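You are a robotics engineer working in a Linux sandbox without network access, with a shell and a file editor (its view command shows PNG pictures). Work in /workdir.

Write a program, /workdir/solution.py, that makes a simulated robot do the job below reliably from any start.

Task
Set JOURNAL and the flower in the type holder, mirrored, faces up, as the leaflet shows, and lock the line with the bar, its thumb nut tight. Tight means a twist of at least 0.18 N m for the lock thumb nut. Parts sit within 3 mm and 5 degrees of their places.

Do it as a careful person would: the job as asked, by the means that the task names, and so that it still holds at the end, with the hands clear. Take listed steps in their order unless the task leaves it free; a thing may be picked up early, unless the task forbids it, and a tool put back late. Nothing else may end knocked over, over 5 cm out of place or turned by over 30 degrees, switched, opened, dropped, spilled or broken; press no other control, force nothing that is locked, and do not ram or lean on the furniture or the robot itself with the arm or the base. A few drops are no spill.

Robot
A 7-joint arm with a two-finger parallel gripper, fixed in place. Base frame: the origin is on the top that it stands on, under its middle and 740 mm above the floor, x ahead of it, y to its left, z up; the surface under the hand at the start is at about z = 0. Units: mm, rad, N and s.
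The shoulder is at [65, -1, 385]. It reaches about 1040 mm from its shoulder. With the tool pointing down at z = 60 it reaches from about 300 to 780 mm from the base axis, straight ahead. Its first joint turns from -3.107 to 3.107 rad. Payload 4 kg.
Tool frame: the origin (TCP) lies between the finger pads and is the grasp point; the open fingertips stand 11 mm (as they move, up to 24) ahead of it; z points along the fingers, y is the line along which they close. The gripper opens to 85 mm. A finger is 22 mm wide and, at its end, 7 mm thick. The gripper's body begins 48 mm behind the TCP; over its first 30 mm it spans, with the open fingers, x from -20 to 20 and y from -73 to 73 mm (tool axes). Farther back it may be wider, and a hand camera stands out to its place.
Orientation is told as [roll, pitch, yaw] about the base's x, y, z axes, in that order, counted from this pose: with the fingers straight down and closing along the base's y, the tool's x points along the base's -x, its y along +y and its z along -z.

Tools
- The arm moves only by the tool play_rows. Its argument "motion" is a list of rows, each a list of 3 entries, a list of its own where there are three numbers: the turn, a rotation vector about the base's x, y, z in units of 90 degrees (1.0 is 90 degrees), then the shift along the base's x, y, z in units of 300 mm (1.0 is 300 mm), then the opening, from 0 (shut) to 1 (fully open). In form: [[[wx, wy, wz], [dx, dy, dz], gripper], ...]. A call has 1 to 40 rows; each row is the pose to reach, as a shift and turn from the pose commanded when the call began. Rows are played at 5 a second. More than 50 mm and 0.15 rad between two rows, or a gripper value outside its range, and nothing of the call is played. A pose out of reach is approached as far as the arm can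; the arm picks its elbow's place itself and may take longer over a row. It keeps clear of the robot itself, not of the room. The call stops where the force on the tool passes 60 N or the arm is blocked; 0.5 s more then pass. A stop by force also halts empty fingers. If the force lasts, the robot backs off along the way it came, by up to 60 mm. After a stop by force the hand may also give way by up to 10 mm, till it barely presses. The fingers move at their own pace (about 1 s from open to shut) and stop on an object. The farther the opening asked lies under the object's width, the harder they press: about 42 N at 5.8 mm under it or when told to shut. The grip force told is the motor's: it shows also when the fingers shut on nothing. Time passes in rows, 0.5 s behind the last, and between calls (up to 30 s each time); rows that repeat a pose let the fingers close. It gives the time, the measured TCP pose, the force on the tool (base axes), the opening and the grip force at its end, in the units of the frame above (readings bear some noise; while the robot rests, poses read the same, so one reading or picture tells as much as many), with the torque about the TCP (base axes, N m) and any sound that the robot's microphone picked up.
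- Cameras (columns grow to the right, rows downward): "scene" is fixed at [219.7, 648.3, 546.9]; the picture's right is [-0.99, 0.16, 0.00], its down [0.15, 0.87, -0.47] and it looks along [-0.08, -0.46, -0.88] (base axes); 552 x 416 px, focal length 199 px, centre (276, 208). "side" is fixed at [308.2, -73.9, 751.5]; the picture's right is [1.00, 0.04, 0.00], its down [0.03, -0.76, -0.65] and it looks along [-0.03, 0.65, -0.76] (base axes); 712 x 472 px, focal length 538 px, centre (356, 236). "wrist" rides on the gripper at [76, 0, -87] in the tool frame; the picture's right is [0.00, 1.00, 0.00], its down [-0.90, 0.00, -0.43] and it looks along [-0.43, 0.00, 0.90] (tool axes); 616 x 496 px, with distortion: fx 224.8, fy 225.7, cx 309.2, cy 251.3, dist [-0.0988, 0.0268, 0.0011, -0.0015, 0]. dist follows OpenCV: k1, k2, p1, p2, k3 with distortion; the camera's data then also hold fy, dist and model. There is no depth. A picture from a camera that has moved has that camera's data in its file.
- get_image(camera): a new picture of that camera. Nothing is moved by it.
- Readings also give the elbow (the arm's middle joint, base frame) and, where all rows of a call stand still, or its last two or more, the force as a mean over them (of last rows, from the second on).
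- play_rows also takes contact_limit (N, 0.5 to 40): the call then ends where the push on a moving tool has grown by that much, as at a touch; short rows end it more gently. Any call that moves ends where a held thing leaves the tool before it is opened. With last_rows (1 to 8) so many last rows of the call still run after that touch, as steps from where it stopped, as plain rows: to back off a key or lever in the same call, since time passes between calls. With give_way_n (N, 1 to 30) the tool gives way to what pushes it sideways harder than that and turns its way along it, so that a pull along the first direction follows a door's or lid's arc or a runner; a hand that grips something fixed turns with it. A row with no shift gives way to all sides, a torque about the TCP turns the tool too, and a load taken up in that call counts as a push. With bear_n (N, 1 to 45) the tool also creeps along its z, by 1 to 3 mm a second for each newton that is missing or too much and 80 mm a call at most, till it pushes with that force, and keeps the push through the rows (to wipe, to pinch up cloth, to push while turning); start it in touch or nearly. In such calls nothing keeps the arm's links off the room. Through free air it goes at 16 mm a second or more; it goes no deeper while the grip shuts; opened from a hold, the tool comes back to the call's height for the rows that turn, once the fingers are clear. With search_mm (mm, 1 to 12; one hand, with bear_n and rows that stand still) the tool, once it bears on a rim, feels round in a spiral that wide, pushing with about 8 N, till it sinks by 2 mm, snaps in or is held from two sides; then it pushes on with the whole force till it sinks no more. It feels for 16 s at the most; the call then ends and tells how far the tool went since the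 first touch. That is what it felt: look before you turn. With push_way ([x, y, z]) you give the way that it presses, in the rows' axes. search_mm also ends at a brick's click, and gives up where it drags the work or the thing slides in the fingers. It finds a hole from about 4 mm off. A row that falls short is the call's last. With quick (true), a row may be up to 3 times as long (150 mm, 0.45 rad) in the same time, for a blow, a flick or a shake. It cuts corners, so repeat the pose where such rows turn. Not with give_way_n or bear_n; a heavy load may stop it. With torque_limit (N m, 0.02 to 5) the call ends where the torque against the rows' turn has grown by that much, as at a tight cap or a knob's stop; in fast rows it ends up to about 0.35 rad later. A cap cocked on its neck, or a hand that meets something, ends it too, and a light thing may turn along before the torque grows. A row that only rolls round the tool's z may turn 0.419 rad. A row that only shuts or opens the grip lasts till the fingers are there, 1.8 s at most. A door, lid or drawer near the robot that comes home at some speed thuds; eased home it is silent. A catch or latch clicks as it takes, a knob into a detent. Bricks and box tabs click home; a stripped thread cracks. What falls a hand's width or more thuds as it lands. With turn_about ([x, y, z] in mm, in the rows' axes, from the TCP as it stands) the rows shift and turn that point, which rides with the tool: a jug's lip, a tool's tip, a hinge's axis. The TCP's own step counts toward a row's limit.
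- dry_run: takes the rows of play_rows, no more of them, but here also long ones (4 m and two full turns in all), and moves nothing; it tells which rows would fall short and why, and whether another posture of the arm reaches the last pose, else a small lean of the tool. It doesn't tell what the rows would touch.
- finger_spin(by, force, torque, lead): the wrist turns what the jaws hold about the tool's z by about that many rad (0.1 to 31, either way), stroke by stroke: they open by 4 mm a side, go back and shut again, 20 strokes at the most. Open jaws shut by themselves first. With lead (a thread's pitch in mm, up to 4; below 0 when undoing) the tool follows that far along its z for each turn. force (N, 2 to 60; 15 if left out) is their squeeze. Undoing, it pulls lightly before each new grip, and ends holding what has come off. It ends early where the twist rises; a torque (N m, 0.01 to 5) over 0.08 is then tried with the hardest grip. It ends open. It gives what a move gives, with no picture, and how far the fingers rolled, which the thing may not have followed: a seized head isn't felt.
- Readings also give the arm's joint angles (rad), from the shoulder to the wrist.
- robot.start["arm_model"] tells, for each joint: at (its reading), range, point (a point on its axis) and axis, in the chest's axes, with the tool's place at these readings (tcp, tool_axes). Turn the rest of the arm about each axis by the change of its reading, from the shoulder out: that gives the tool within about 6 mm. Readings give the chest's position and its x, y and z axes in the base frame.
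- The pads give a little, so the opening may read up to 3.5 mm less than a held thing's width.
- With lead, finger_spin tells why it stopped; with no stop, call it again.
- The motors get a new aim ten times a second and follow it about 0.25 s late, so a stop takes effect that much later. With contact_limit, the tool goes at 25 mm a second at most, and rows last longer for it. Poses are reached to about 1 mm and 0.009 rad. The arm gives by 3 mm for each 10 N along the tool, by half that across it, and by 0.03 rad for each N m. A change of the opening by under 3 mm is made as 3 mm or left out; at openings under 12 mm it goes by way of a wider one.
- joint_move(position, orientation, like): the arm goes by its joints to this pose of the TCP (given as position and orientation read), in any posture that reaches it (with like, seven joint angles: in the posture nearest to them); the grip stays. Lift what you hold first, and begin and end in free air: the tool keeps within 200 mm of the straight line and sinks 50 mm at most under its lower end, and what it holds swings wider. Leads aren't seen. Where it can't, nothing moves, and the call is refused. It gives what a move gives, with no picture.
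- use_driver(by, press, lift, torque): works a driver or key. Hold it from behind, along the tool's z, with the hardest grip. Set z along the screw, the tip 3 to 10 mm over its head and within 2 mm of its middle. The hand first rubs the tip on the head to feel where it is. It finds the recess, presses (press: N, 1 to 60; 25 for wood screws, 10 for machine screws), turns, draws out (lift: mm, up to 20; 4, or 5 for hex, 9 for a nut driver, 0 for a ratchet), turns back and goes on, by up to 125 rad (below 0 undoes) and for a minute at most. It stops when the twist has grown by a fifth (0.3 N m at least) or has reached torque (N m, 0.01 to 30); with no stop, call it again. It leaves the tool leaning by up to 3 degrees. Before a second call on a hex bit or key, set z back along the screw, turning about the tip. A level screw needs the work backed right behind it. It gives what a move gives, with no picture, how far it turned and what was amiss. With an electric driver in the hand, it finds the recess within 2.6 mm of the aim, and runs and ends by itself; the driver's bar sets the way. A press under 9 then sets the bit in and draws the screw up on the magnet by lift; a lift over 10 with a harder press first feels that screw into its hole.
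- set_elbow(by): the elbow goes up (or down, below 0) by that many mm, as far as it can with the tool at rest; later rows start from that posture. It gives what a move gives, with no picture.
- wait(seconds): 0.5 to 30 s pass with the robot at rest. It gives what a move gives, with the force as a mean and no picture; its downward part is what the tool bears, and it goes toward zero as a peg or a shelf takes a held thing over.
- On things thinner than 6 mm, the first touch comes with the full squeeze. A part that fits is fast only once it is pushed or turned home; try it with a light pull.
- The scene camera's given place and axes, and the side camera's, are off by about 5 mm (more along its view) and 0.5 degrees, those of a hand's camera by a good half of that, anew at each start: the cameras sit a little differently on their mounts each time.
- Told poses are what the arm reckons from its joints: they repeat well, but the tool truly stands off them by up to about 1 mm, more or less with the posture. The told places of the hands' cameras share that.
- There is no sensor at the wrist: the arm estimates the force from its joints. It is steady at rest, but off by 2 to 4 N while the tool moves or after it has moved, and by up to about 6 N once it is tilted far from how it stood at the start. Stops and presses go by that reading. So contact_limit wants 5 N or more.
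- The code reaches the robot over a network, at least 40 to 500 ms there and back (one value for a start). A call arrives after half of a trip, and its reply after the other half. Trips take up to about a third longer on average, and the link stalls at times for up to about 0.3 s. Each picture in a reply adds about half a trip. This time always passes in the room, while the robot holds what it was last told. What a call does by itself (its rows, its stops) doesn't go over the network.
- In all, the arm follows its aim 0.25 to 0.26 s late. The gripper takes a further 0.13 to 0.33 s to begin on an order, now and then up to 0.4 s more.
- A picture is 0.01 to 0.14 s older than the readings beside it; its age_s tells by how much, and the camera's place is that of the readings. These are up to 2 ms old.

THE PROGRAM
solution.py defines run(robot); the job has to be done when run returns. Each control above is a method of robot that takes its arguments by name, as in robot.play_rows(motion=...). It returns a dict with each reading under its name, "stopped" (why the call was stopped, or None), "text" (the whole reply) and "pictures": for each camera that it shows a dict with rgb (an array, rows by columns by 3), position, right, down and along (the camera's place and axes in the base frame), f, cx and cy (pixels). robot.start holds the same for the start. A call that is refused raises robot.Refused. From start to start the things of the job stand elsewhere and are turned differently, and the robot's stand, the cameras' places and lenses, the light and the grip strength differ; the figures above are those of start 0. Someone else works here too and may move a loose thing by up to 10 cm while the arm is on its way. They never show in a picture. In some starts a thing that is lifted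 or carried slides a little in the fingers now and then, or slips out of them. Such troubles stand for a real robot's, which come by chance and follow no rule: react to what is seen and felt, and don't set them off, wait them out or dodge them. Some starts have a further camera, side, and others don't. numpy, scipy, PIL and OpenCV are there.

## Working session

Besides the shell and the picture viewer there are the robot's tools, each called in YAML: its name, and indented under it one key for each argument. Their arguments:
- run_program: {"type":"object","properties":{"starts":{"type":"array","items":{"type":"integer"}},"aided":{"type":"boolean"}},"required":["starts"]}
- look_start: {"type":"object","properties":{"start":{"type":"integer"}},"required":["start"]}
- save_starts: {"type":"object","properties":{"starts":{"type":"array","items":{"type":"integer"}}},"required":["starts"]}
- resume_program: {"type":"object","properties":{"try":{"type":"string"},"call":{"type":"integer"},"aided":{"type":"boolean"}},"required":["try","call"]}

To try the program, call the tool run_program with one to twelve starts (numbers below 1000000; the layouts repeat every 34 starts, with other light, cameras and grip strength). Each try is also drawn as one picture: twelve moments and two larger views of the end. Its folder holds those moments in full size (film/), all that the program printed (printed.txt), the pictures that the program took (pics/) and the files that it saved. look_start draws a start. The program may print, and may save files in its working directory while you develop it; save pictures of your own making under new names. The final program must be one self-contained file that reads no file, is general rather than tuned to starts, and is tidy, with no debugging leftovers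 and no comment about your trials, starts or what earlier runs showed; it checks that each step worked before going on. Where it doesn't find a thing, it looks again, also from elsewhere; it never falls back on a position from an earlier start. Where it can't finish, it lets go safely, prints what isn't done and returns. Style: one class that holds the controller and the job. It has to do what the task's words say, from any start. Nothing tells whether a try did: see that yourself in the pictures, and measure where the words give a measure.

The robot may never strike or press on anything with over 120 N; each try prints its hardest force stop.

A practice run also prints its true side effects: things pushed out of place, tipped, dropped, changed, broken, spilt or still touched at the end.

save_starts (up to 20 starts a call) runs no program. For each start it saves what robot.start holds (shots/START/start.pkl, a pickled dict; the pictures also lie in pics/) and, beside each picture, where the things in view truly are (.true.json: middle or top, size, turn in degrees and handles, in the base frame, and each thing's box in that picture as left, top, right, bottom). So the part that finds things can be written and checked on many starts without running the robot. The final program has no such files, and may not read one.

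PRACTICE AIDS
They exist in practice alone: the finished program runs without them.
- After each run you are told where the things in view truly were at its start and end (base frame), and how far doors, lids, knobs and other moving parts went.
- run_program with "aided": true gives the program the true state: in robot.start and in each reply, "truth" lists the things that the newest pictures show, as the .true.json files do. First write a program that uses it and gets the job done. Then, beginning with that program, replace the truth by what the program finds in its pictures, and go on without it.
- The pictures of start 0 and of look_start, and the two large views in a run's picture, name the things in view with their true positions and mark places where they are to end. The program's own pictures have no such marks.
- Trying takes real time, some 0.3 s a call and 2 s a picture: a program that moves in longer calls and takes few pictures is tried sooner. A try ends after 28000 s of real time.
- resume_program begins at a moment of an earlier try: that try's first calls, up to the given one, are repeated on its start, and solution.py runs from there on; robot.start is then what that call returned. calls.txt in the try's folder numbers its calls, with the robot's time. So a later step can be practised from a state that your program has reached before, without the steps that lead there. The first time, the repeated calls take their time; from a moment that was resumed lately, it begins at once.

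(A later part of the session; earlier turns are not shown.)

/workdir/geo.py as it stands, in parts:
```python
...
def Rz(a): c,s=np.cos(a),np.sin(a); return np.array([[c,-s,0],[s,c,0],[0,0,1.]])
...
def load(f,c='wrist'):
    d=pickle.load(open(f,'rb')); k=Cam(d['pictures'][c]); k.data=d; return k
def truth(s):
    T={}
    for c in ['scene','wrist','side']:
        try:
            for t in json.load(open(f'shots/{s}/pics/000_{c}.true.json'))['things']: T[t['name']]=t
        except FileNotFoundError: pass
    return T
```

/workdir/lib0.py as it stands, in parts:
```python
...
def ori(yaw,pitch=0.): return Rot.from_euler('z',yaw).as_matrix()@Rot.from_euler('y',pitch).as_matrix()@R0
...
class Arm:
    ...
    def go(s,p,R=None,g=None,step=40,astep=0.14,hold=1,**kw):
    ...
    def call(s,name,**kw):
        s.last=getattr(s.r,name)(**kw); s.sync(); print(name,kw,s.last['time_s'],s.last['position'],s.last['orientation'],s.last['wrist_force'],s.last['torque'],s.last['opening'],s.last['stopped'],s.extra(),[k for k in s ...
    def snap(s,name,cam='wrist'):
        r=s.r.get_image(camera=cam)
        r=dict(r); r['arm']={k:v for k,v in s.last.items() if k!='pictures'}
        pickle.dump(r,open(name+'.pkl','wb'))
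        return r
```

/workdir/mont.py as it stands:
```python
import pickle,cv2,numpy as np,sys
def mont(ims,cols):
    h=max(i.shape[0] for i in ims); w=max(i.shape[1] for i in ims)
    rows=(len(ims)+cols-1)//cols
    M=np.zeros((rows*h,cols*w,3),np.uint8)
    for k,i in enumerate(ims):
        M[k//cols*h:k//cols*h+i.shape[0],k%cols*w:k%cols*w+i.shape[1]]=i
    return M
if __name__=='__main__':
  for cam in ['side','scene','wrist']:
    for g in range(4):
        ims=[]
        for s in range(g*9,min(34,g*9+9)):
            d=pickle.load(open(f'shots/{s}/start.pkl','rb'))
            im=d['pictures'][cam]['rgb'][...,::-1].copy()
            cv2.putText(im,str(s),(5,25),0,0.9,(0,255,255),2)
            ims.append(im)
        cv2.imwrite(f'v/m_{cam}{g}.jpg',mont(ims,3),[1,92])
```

View /workdir/start0/pics/000_side.png

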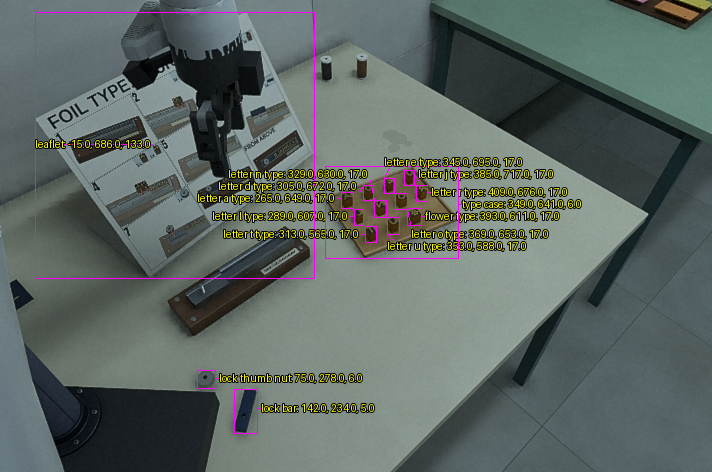

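View /workdir/v/m_scene0.jpg

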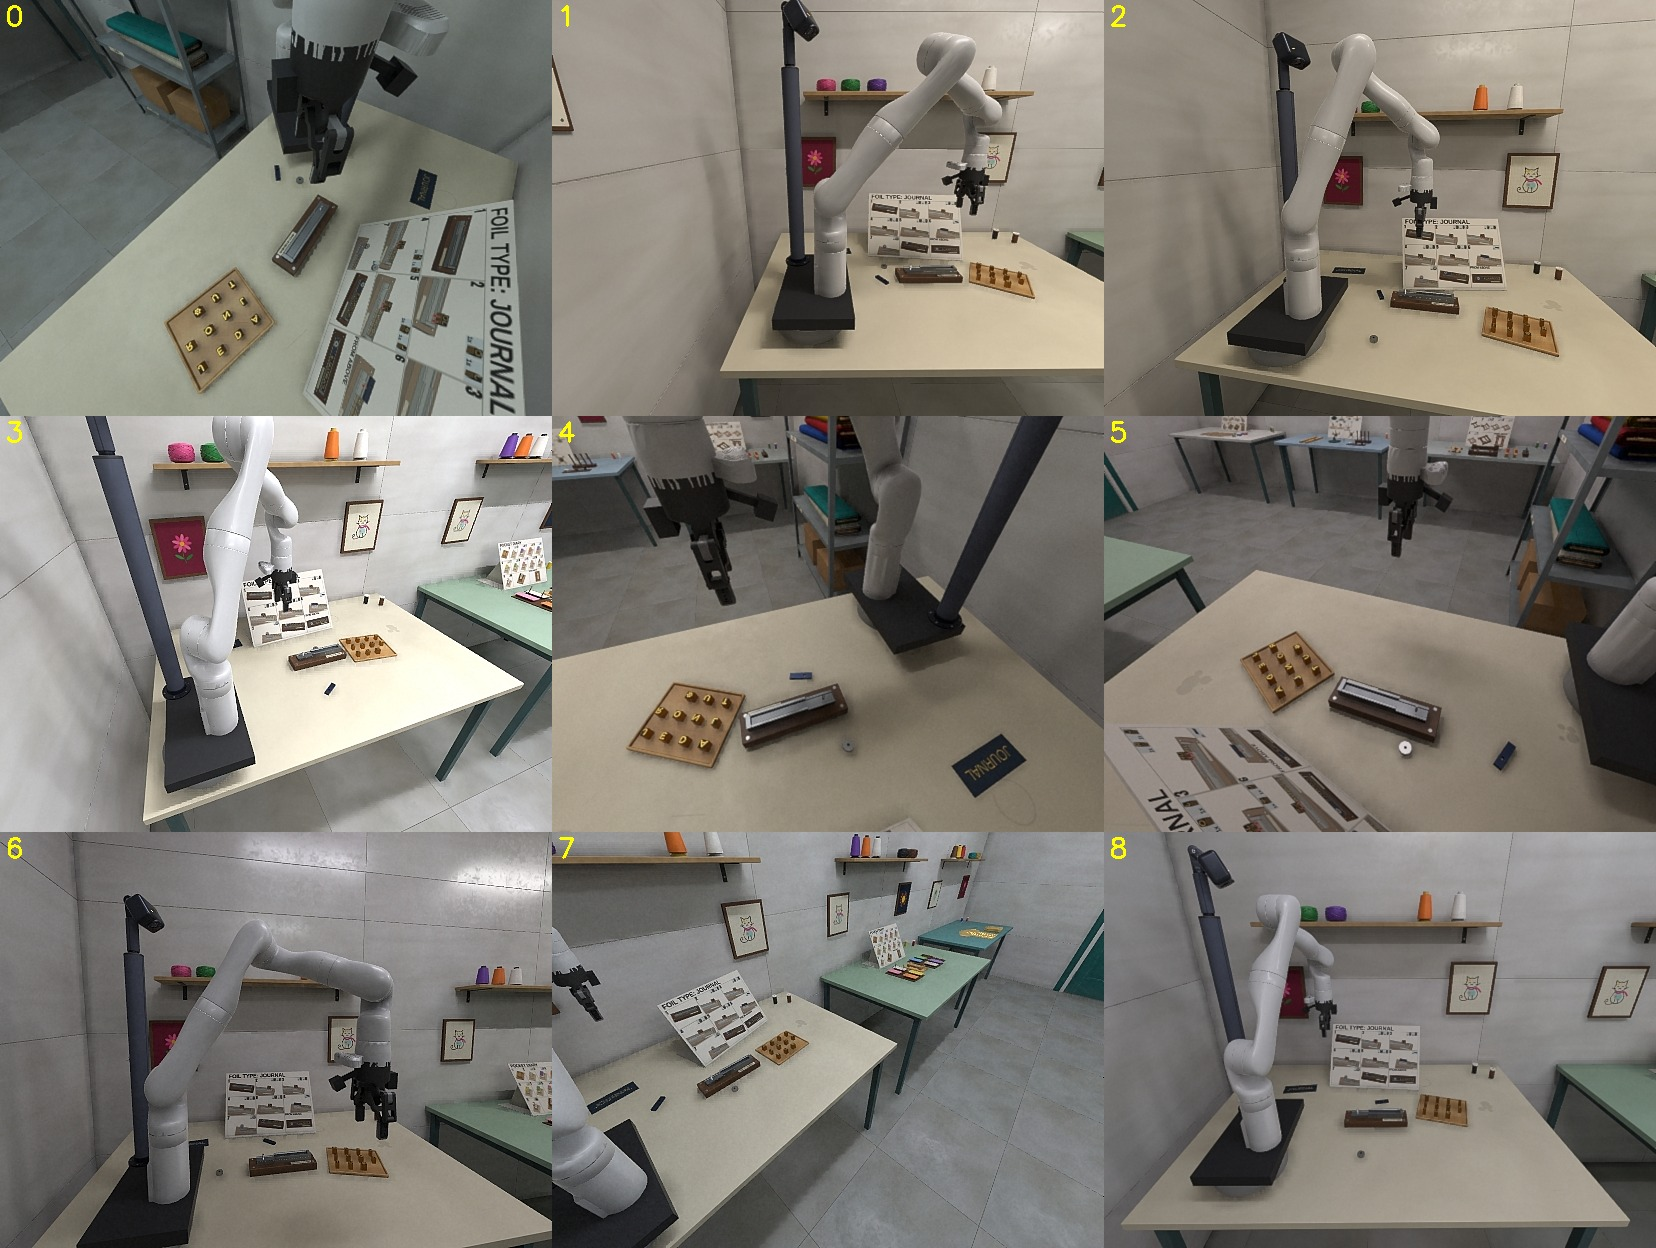

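```bash
cd /workdir && cat > t4.py <<'E'
from geo import *
import os
for s in range(34):
    T=truth(s); d=pickle.load(open(f'shots/{s}/start.pkl','rb'))
    def f(n):
        t=T.get(n)
        if not t: return n[:4]+' -'
        p=t.get('middle',t.get('top')); return '%s(%d,%d|%s)'%(n.split()[-1][:4],p[0],p[1],t.get('turn',t.get('turn_deg','')))
    print(s,'side' in d['pictures'],np.round(d['position']).astype(int),*[f(n) for n in ['type case','leaflet','lock bar','lock thumb nut','foil proof board']])
print(T['type case'], T.keys())
E
python t4.py; cat shots/0/pics/000_side.true.json | head -c 2500
```

```text
{"time_s": 0.0, "things": [{"name": "letter j type", "centre": [385.0, 717.0, 17.0], "size": [11.0, 17.0, 23.0], "yaw": 30.0, "tilt": 0, "foot_top_z": [5.0, 28.0], "box": [404, 170, 414, 185]}, {"name": "letter o type", "centre": [369.0, 653.0, 17.0], "size": [17.0, 17.0, 23.0], "yaw": 30.0, "tilt": 0, "foot_top_z": [5.0, 28.0], "box": [395, 193, 407, 209]}, {"name": "letter u type", "centre": [353.0, 588.0, 17.0], "size": [15.0, 17.0, 23.0], "yaw": 30.0, "tilt": 0, "foot_top_z": [5.0, 28.0], "box": [387, 217, 399, 234]}, {"name": "letter r type", "centre": [409.0, 676.0, 17.0], "size": [14.0, 17.0, 23.0], "yaw": 30.0, "tilt": 0, "foot_top_z": [5.0, 28.0], "box": [416, 185, 427, 201]}, {"name": "letter n type", "centre": [329.0, 630.0, 17.0], "size": [16.0, 17.0, 23.0], "yaw": 30.0, "tilt": 0, "foot_top_z": [5.0, 28.0], "box": [374, 200, 386, 217]}, {"name": "letter a type", "centre": [265.0, 649.0, 17.0], "size": [18.0, 17.0, 23.0], "yaw": 30.0, "tilt": 0, "foot_top_z": [5.0, 28.0], "box": [341, 192, 353, 208]}, {"name": "letter l type", "centre": [289.0, 607.0, 17.0], "size": [12.0, 17.0, 23.0], "yaw": 30.0, "tilt": 0, "foot_top_z": [5.0, 28.0], "box": [354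, 209, 363, 225]}, {"name": "flower type", "centre": [393.0, 611.0, 17.0], "size": [19.0, 17.0, 23.0], "yaw": 30.0, "tilt": 0, "foot_top_z": [5.0, 28.0], "box": [407, 208, 421, 225]}, {"name": "lock bar", "centre": [142.0, 234.0, 5.0], "size": [60.0, 17.0, 9.0], "yaw": 85.0, "tilt": 0, "foot_top_z": [0.0, 9.0], "box": [234, 389, 257, 433]}, {"name": "lock thumb nut", "centre": [75.0, 278.0, 6.0], "size": [25.0, 25.0, 12.0], "yaw": 124.0, "tilt": 0, "foot_top_z": [0.0, 12.0], "box": [197, 370, 215, 388]}, {"name": "leaflet", "centre": [-15.0, 686.0, 133.0], "size": [420.0, 193.0, 265.0], "yaw": 53.0, "tilt": 0, "foot_top_z": [0.0, 265.0], "box": [35, 12, 314, 278]}, {"name": "letter t type", "centre": [313.0, 565.0, 17.0], "size": [13.0, 17.0, 23.0], "yaw": 30.0, "tilt": 0, "foot_top_z": [5.0, 28.0], "box": [365, 226, 376, 242]}, {"name": "letter d type", "centre": [305.0, 672.0, 17.0], "size": [14.0, 17.0, 23.0], "yaw": 30.0, "tilt": 0, "foot_top_z": [5.0, 28.0], "box": [363, 185, 373, 200]}, {"name": "type case", "centre": [349.0, 641.0, 6.0], "size": [200.0, 165.0, 11.0], "yaw": 30.0, "tilt": 0, "foot_top_z": [0.0, 11.0], "box": [325, 166, 458, 258]}, {"name": "letter e type", "centre": [345.0, 695.0, 17.0], "size": [13.0, 17.0, 23.0], "yaw": 30.0, "tilt": 0, "foot_top_z": [5.0, 28.0], "box": [384, 1Traceback (most recent call last):
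  File "/workdir/t4.py", line 9, in <module>
    print(s,'side' in d['pictures'],np.round(d['position']).astype(int),*[f(n) for n in ['type case','leaflet','lock bar','lock thumb nut','foil proof board']])
                                                                          ~^^^
  File "/workdir/t4.py", line 8, in f
    p=t.get('middle',t.get('top')); return '%s(%d,%d|%s)'%(n.split()[-1][:4],p[0],p[1],t.get('turn',t.get('turn_deg','')))
                                                                             ~^^^
TypeError: 'NoneType' object is not subscriptable
```

```bash
cd /workdir && cat > t4.py <<'E'
from geo import *
import os
import matplotlib
E
python -c "import matplotlib" ; cat > t4.py <<'E'
from geo import *
for s in range(34):
    T=truth(s); d=pickle.load(open(f'shots/{s}/start.pkl','rb'))
    L=T['leaflet']; R=Rz(np.radians(L['yaw'])); o=np.array(L['centre'])
    def f(n,loc=False):
        t=T.get(n)
        if not t: return '%22s'%'-'
        p=np.array(t['centre']); y=t['yaw']
        if loc: p=(p-o)@R; y=(y-L['yaw']+180)%360-180; return '(%4d,%4d|%4d)'%(p[0],p[1],y)
        return '[r%3d a%4d y%4d]'%(np.hypot(*p[:2]),np.degrees(np.arctan2(p[1],p[0])),y)
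    p=np.array(d['position']); b=-o@R
    print('%2d'%s,'S' if 'side' in d['pictures'] else '-','st r%d a%4d z%d'%(np.hypot(*p[:2]),np.degrees(np.arctan2(p[1],p[0])),p[2]),'L',f('leaflet'),'C',f('type case'),'base(%4d,%4d)'%(b[0],b[1]),'C',f('type case',1),'B',f('lock bar',1),'N',f('lock thumb nut',1),'P',f('foil proof board',1))
E
python t4.py
```

```text
 0 S st r463 a  73 z317 L [r686 a  91 y  53] C [r729 a  61 y  30] base(-538,-424) C ( 183,-317| -23) B (-266,-397|  32) N (-271,-317|  71) P                      -
 1 S st r578 a  19 z291 L [r647 a  44 y  -7] C [r744 a  15 y -30] base(-399,-509) C ( 288,-228| -23) B (-162,-287| 129) N (-144,-191|  -4) P                      -
 2 S st r445 a  33 z282 L [r695 a  44 y  10] C [r709 a  14 y -15] base(-575,-390) C ( 132,-339| -25) B (-303,-140| -77) N (-320,-398|  76) P                      -
 3 S st r478 a  41 z262 L [r711 a  49 y   3] C                      - base(-493,-511) C                      - B ( -29,-451|  32) N (  41,-218|-160) P (-328, -33|   3)Traceback (most recent call last):
  File "<string>", line 1, in <module>
    import matplotlib
ModuleNotFoundError: No module named 'matplotlib'
Traceback (most recent call last):
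  File "/workdir/t4.py", line 4, in <module>
    L=T['leaflet']; R=Rz(np.radians(L['yaw'])); o=np.array(L['centre'])
      ~^^^^^^^^^^^
KeyError: 'leaflet'
```

```bash
cd /workdir && cat > t4.py <<'E'
from geo import *
for s in range(34):
    T=truth(s); d=pickle.load(open(f'shots/{s}/start.pkl','rb'))
    def f(n):
        t=T.get(n)
        if not t: return '%18s'%'-'
        p=np.array(t['centre']); y=t['yaw']
        return '[r%3d a%4d y%4d]'%(np.hypot(*p[:2]),np.degrees(np.arctan2(p[1],p[0])),y)
    p=np.array(d['position'])
    print('%2d'%s,'S' if 'side' in d['pictures'] else '-','st r%d a%4d z%d'%(np.hypot(*p[:2]),np.degrees(np.arctan2(p[1],p[0])),p[2]),'L',f('leaflet'),'C',f('type case'),'B',f('lock bar'),'N',f('lock thumb nut'),'P',f('foil proof board'))
E
python t4.py
```

```text
 0 S st r463 a  73 z317 L [r686 a  91 y  53] C [r729 a  61 y  30] B [r273 a  58 y  85] N [r287 a  74 y 124] P                  -
 1 S st r578 a  19 z291 L [r647 a  44 y  -7] C [r744 a  15 y -30] B [r325 a  35 y 122] N [r408 a  44 y -11] P                  -
 2 S st r445 a  33 z282 L [r695 a  44 y  10] C [r709 a  14 y -15] B [r370 a  52 y -67] N [r255 a   8 y  86] P                  -
 3 S st r478 a  41 z262 L [r711 a  49 y   3] C                  - B [r467 a  10 y  35] N [r610 a  31 y-157] P [r505 a  73 y   6]
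 4 S st r478 a  19 z338 L                  - C [r654 a  16 y -29] B [r388 a  23 y -17] N [r470 a  49 y 114] P                  -
 5 S st r552 a  -6 z266 L                  - C [r789 a  13 y -29] B [r323 a  42 y-116] N [r506 a  32 y -16] P                  -
 6 S st r543 a -15 z306 L                  - C                  - B [r544 a  46 y 135] N [r267 a  50 y-169] P                  -
 7 S st r527 a  68 z324 L                  - C                  - B [r379 a  59 y-140] N [r456 a  23 y 142] P [r494 a  79 y   6]
 8 S st r512 a  70 z272 L [r658 a  53 y  -4] C                  - B [r532 a  38 y-170] N [r347 a   5 y -93] P [r437 a  84 y   6]
 9 S st r503 a  45 z303 L [r657 a  54 y   5] C [r718 a  21 y  34] B [r528 a  39 y   9] N [r387 a  16 y  67] P                  -
10 S st r479 a  24 z318 L [r768 a  46 y -12] C [r660 a  11 y  32] B [r378 a  53 y-141] N [r632 a  33 y  -4] P                  -
11 S st r459 a  12 z370 L                  - C                  - B [r494 a  43 y -81] N [r318 a  39 y -63] P                  -
12 S st r480 a  38 z344 L [r729 a  42 y -10] C                  - B [r337 a  13 y  56] N [r385 a  41 y -73] P                  -
13 S st r491 a  23 z294 L [r731 a  41 y  -5] C [r737 a  10 y -36] B [r416 a  48 y -46] N [r244 a  12 y  -1] P                  -
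14 S st r478 a  34 z275 L                  - C [r419 a  -2 y-126] B [r729 a  37 y  62] N [r564 a  26 y -47] P                  -
15 S st r511 a   7 z290 L                  - C [r599 a  14 y  33] B [r490 a  45 y  77] N [r606 a  39 y 122] P                  -
16 S st r543 a  20 z351 L [r732 a  22 y   7] C                  - B [r548 a -14 y  48] N [r275 a -19 y -42] P                  -
17 S st r478 a -12 z336 L                  - C                  - B [r416 a  46 y-121] N [r568 a  34 y -73] P                  -
18 S st r543 a  49 z335 L [r668 a  52 y  -3] C                  - B [r538 a  42 y  42] N [r380 a  60 y  84] P                  -
19 S st r536 a  33 z369 L [r762 a  45 y -16] C                  - B [r389 a  55 y  75] N [r349 a  12 y -50] P                  -
20 S st r459 a  10 z367 L                  - C                  - B [r576 a  34 y  59] N [r392 a   4 y  82] P                  -
21 S st r458 a  25 z261 L [r630 a  32 y -14] C [r691 a   1 y  27] B [r342 a  12 y -53] N [r254 a  16 y 130] P [r410 a  70 y   6]
22 S st r543 a -21 z370 L                  - C                  - B [r335 a  11 y 177] N [r391 a  -1 y   5] P                  -
23 S st r438 a  22 z272 L                  - C [r753 a  13 y  13] B [r528 a  51 y-166] N [r436 a  14 y 139] P                  -
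24 S st r543 a  51 z316 L [r722 a  53 y   6] C [r698 a  25 y -10] B [r296 a  30 y  39] N [r439 a  57 y  -9] P                  -
25 S st r543 a -23 z315 L                  - C                  - B [r360 a  43 y 163] N [r419 a  54 y-164] P                  -
26 S st r543 a  30 z334 L [r712 a  38 y   4] C                  - B [r408 a  45 y 178] N [r508 a  36 y -71] P                  -
27 S st r543 a  20 z292 L [r696 a  40 y  -5] C [r730 a   2 y -34] B [r367 a   4 y 125] N [r469 a  37 y -65] P                  -
28 S st r543 a  20 z333 L [r702 a  51 y  -5] C [r765 a  24 y  -1] B [r586 a  40 y -39] N [r188 a  31 y -90] P                  -
29 S st r544 a   0 z267 L                  - C [r711 a  14 y  13] B [r478 a  39 y 161] N [r460 a  13 y  26] P                  -
30 S st r459 a  11 z369 L                  - C [r656 a  14 y  -4] B [r466 a  60 y 116] N [r399 a  48 y  84] P                  -
31 S st r509 a  44 z359 L [r601 a  52 y   5] C                  - B [r350 a  46 y -67] N [r237 a  37 y 103] P                  -
32 S st r460 a  53 z338 L [r711 a  44 y   2] C                  - B [r460 a  47 y -60] N [r341 a  22 y -39] P [r445 a  78 y   6]
33 S st r489 a -49 z332 L [r760 a -41 y -91] C                  - B [r263 a -53 y 139] N [r523 a -41 y  78] P                  -
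```

View /workdir/v/m_scene1.jpg

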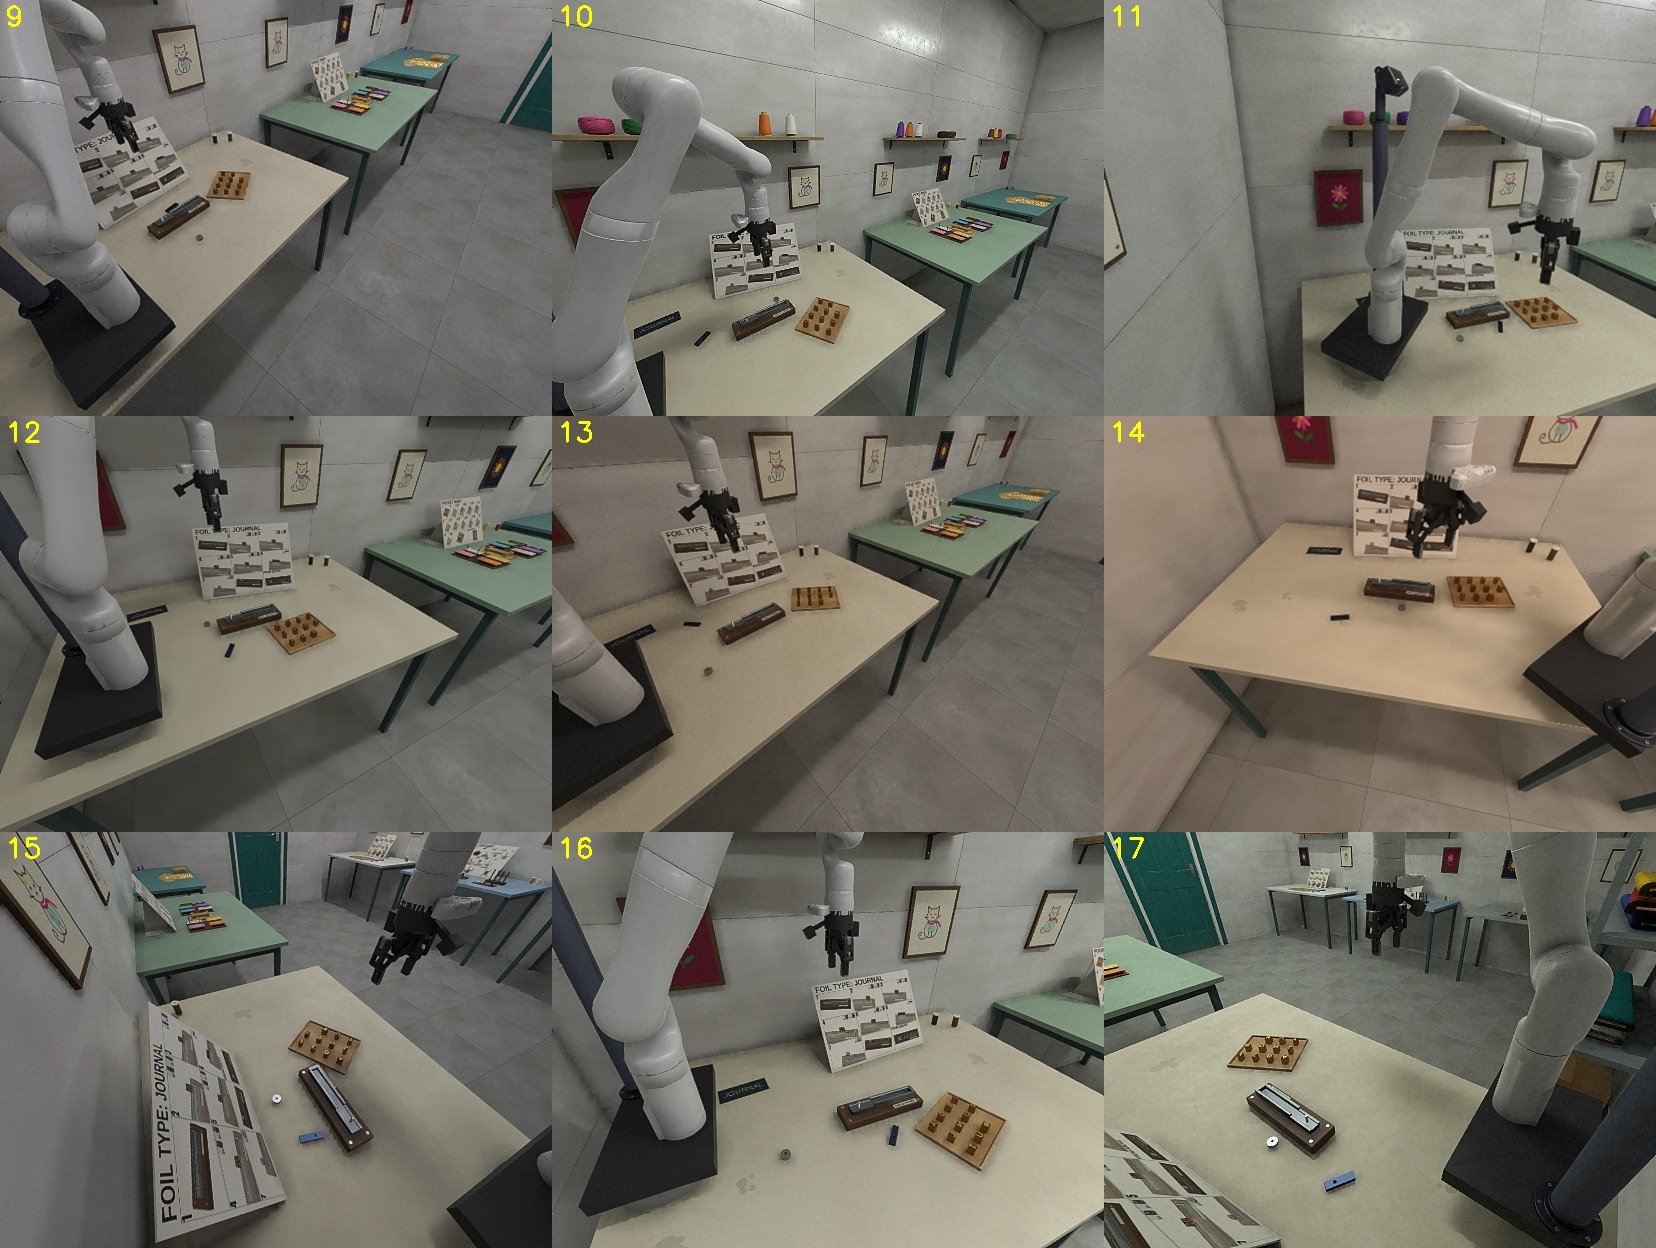

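```bash
cd /workdir && df -h . | tail -1; python - <<'E'
import pickle,numpy as np
for s in range(34):
    d=pickle.load(open(f'shots/{s}/start.pkl','rb')); p=d['pictures']['wrist']
    print(s,np.round(d['joint angles'],2),np.round(d['orientation'],2),p['rgb'].shape,round(p['f'],1),round(p['cx'],1),np.round(p['dist'],3))
print(d['arm_model']); print(p.keys())
E
python - <<'E'
import pickle,cv2,numpy as np
from mont import mont
ims=[pickle.load(open(f'/workdir/runs/{f}.pkl','rb'))['pictures']['wrist']['rgb'][...,::-1] for f in ['004_start1/top','004_start1/g0','004_start1/g40','004_start1/g100','005_start1/o_over','006_start1/nut_over']]
cv2.imwrite('/workdir/v/a.jpg',mont(ims,3))
E
```

```text
/dev/vda        252G  1.7G   80G   3% /
0 [ 1.35  0.42 -0.08  1.62  0.04  1.1   1.7 ] [0. 0. 0.] (496, 616, 3) 224.8 309.2 [-0.099  0.027  0.001 -0.002  0.   ]
1 [ 0.04  0.68 -0.62  1.39  0.4   1.2   2.45] [0. 0. 0.] (496, 616, 3) 224.8 309.2 [-0.099  0.027  0.001 -0.002  0.   ]
2 [ 0.48  0.37 -0.26  1.85  0.12  0.94  2.35] [0. 0. 0.] (496, 616, 3) 224.8 309.2 [-0.099  0.027  0.001 -0.002  0.   ]
3 [ 0.72  0.46 -0.15  1.76  0.08  0.92  2.24] [0. 0. 0.] (496, 616, 3) 224.8 309.2 [-0.099  0.027  0.001 -0.002  0.   ]
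4 [-0.18  0.46 -0.83  1.66  0.36  1.18  2.4 ] [-0. -0.  0.] (496, 616, 3) 224.8 309.2 [-0.099  0.027  0.001 -0.002  0.   ]
5 [ 0.38  0.68  0.87  1.58 -0.55  1.15 -2.53] [0. 0. 0.] (496, 616, 3) 224.8 309.2 [-0.099  0.027  0.001 -0.002  0.   ]
6 [ 0.16  0.58  0.76  1.54 -0.42  1.19 -2.46] [ 0. -0.  0.] (496, 616, 3) 224.8 309.2 [-0.099  0.027  0.001 -0.002  0.   ]
7 [ 1.3   0.54 -0.02  1.4   0.01  1.21  1.82] [0. 0. 0.] (496, 616, 3) 224.8 309.2 [-0.099  0.027  0.001 -0.002  0.   ]
8 [ 1.31  0.56 -0.04  1.54  0.03  1.04  1.78] [0. 0. 0.] (496, 616, 3) 224.8 309.2 [-0.099  0.027  0.001 -0.002  0.   ]
9 [ 0.8   0.47 -0.13  1.6   0.07  1.08  2.2 ] [ 0. -0.  0.] (496, 616, 3) 224.8 309.2 [-0.099  0.027  0.001 -0.002  0.   ]
10 [ 0.05  0.44 -0.61  1.69  0.27  1.1   2.39] [0. 0. 0.] (496, 616, 3) 224.8 309.2 [-0.099  0.027  0.001 -0.002  0.   ]
11 [-0.34  0.36 -0.81  1.66  0.28  1.24  2.62] [0. 0. 0.] (496, 616, 3) 224.8 309.2 [-0.099  0.027  0.001 -0.002  0.   ]
12 [ 0.63  0.36 -0.17  1.62  0.06  1.16  2.34] [0. 0. 0.] (496, 616, 3) 224.8 309.2 [-0.099  0.027  0.001 -0.002  0.   ]
13 [ 0.05  0.49 -0.6   1.7   0.3   1.05  2.4 ] [0. 0. 0.] (496, 616, 3) 224.8 309.2 [-0.099  0.027  0.001 -0.002  0.   ]
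14 [ 0.51  0.44 -0.23  1.75  0.12  0.96  2.35] [0. 0. 0.] (496, 616, 3) 224.8 309.2 [-0.099  0.027  0.001 -0.002  0.   ]
15 [-0.46  0.66 -1.    1.64  0.6   1.17  2.45] [0. 0. 0.] (496, 616, 3) 224.8 309.2 [-0.099  0.027  0.001 -0.002  0.   ]
16 [ 0.    0.56 -0.66  1.41  0.34  1.3   2.46] [0. 0. 0.] (496, 616, 3) 224.8 309.2 [-0.099  0.027  0.001 -0.002  0.   ]
17 [ 0.37  0.42  0.89  1.71 -0.35  1.18 -2.53] [0. 0. 0.] (496, 616, 3) 224.8 309.2 [-0.099  0.027  0.001 -0.002  0.   ]
18 [ 1.    0.52  0.07  1.39 -0.04  1.23  2.21] [0. 0. 0.] (496, 616, 3) 224.8 309.2 [-0.099  0.027  0.001 -0.002  0.   ]
19 [ 0.52  0.47 -0.22  1.38  0.1   1.31  2.4 ] [0. 0. 0.] (496, 616, 3) 224.8 309.2 [-0.099  0.027  0.001 -0.002  0.   ]
20 [-0.62  0.57 -1.3   1.66  0.56  1.35  2.37] [0. 0. 0.] (496, 616, 3) 224.8 309.2 [-0.099  0.027  0.001 -0.002  0.   ]
21 [ 0.15  0.45 -0.48  1.86  0.26  0.9   2.38] [ 0. -0.  0.] (496, 616, 3) 224.8 309.2 [-0.099  0.027  0.001 -0.002  0.   ]
22 [-0.03  0.5   0.64  1.4  -0.29  1.34 -2.47] [-0. -0.  0.] (496, 616, 3) 224.8 309.2 [-0.099  0.027  0.001 -0.002  0.   ]
23 [-0.01  0.42 -0.62  1.9   0.3   0.92  2.38] [0. 0. 0.] (496, 616, 3) 224.8 309.2 [-0.099  0.027  0.001 -0.002  0.   ]
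24 [ 0.9   0.55 -0.15  1.41  0.09  1.18  2.08] [ 0. -0.  0.] (496, 616, 3) 224.8 309.2 [-0.099  0.027  0.001 -0.002  0.   ]
25 [-0.16  0.53  0.5   1.51 -0.26  1.18 -2.44] [ 0.  0. -0.] (496, 616, 3) 224.8 309.2 [-0.099  0.027  0.001 -0.002  0.   ]
26 [ 0.38  0.52 -0.35  1.43  0.18  1.22  2.39] [0. 0. 0.] (496, 616, 3) 224.8 309.2 [-0.099  0.027  0.001 -0.002  0.   ]
27 [-0.    0.62 -0.67  1.52  0.41  1.15  2.39] [0. 0. 0.] (496, 616, 3) 224.8 309.2 [-0.099  0.027  0.001 -0.002  0.   ]
28 [-0.    0.57 -0.67  1.44  0.36  1.25  2.44] [0. 0. 0.] (496, 616, 3) 224.8 309.2 [-0.099  0.027  0.001 -0.002  0.   ]
29 [-0.56  0.77 -1.    1.57  0.68  1.19  2.56] [ 0. -0. -0.] (496, 616, 3) 224.8 309.2 [-0.099  0.027  0.001 -0.002  0.   ]
30 [-0.35  0.36 -0.81  1.66  0.28  1.24  2.63] [0. 0. 0.] (496, 616, 3) 224.8 309.2 [-0.099  0.027  0.001 -0.002  0.   ]
31 [ 0.78  0.42 -0.12  1.48  0.05  1.25  2.23] [0. 0. 0.] (496, 616, 3) 224.8 309.2 [-0.099  0.027  0.001 -0.002  0.   ]
32 [ 0.98  0.35 -0.08  1.66  0.03  1.13  2.08] [0. 0. 0.] (496, 616, 3) 224.8 309.2 [-0.099  0.027  0.001 -0.002  0.   ]
33 [-0.91  0.4   0.08  1.59 -0.04  1.15 -2.14] [0. 0. 0.] (496, 616, 3) 224.8 309.2 [-0.099  0.027  0.001 -0.002  0.   ]
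{'at': [-0.90617, 0.40404, 0.08186, 1.59279, -0.0363, 1.14703, -2.14309], 'range': [[-3.05433, 3.05433], [-2.19911, 2.19911], [-3.05433, 3.05433], [0.03491, 2.53073], [-3.05433, 3.05433], [-2.04204, 2.04204], [-3.05433, 3.05433]], 'point': [[60.0, 0.0, -128.3], [55.8, -3.3, 0.0], [101.8, -72.4, 193.5], [158.1, -133.9, 386.7], [266.7, -289.8, 300.6], [319.3, -370.7, 257.0], [319.5, -370.4, 89.5]], 'axis': [[0.0, 0.0, 1.0], [0.7871, 0.6168, 0.0], [-0.2425, 0.3095, -0.9195], [0.8308, 0.5556, -0.0321], [-0.4955, 0.7647, 0.4119], [0.8395, 0.5434, 0.001], [-0.0004, -0.0012, 1.0]], 'slides': [False, False, False, False, False, False, False], 'tcp': [319.6, -370.2, -52.5], 'tool_axes': [[-1.0, -0.0022, -0.0004], [-0.0022, 1.0, 0.0012], [0.0004, 0.0012, -1.0]]}
dict_keys(['position', 'right', 'down', 'along', 'f', 'cx', 'cy', 'fy', 'dist', 'model', 'age_s', 'rgb'])
```

View /workdir/v/a.jpg

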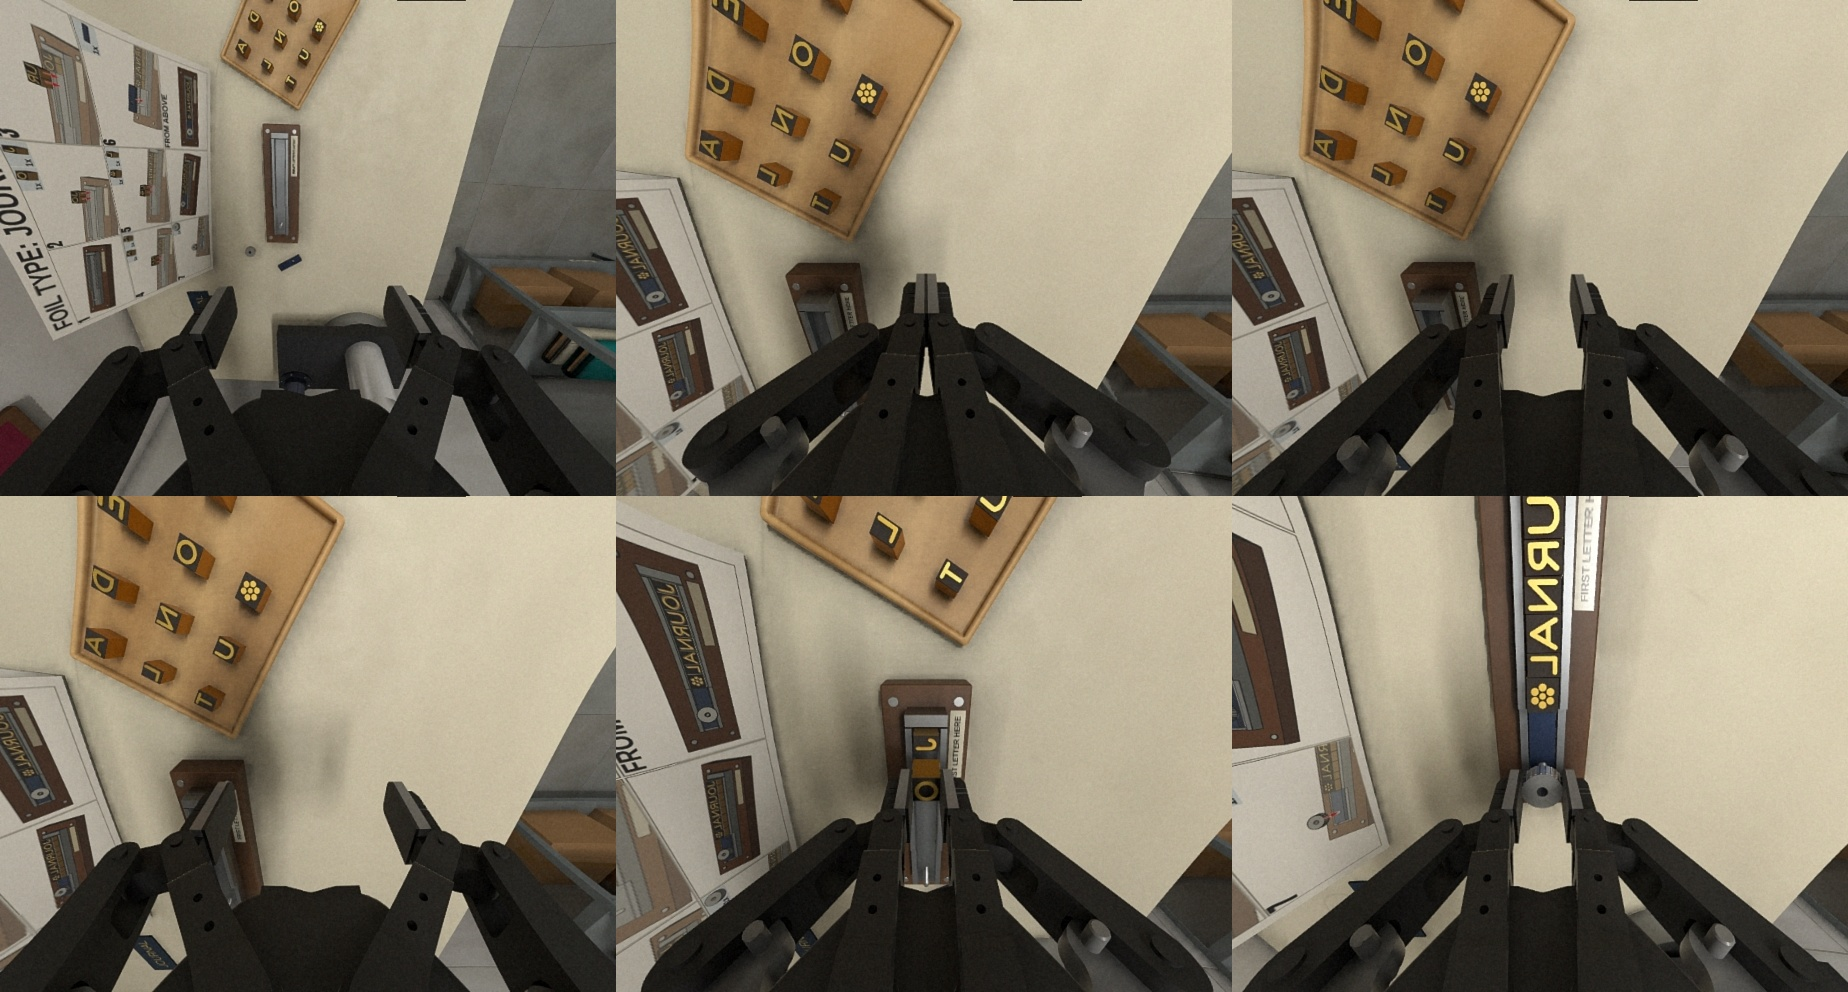

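```bash
cd /workdir && python - <<'E'
lib=open('lib0.py').read()
open('solution.py','w').write(lib+'''
def run(robot):
    a=Arm(robot); pi=np.pi
    az=np.arctan2(a.p[1],a.p[0]); j7=a.last['joint angles'][6]
    a.go([a.p[0],a.p[1],400],hold=0)
    turn=(az+pi)%(2*pi)
    if j7>0: turn-=2*pi
    P=lambda az,r=480,z=400: np.array([r*np.cos(az),r*np.sin(az),z])
    a.go(P(az),ori(turn/2),hold=0); a.go(P(az),ori(turn)); print(a.last['joint angles'])
    a.call('set_elbow',by=200); print(a.last['joint angles'],a.last['elbow'])
    for i,d in enumerate([0,0.5,-0.5]):
        a.go(P(az+d),ori(az+d+pi)); a.snap(f's{i}'); print(a.last['joint angles'])
''')
E
```

```text
(no output)
```

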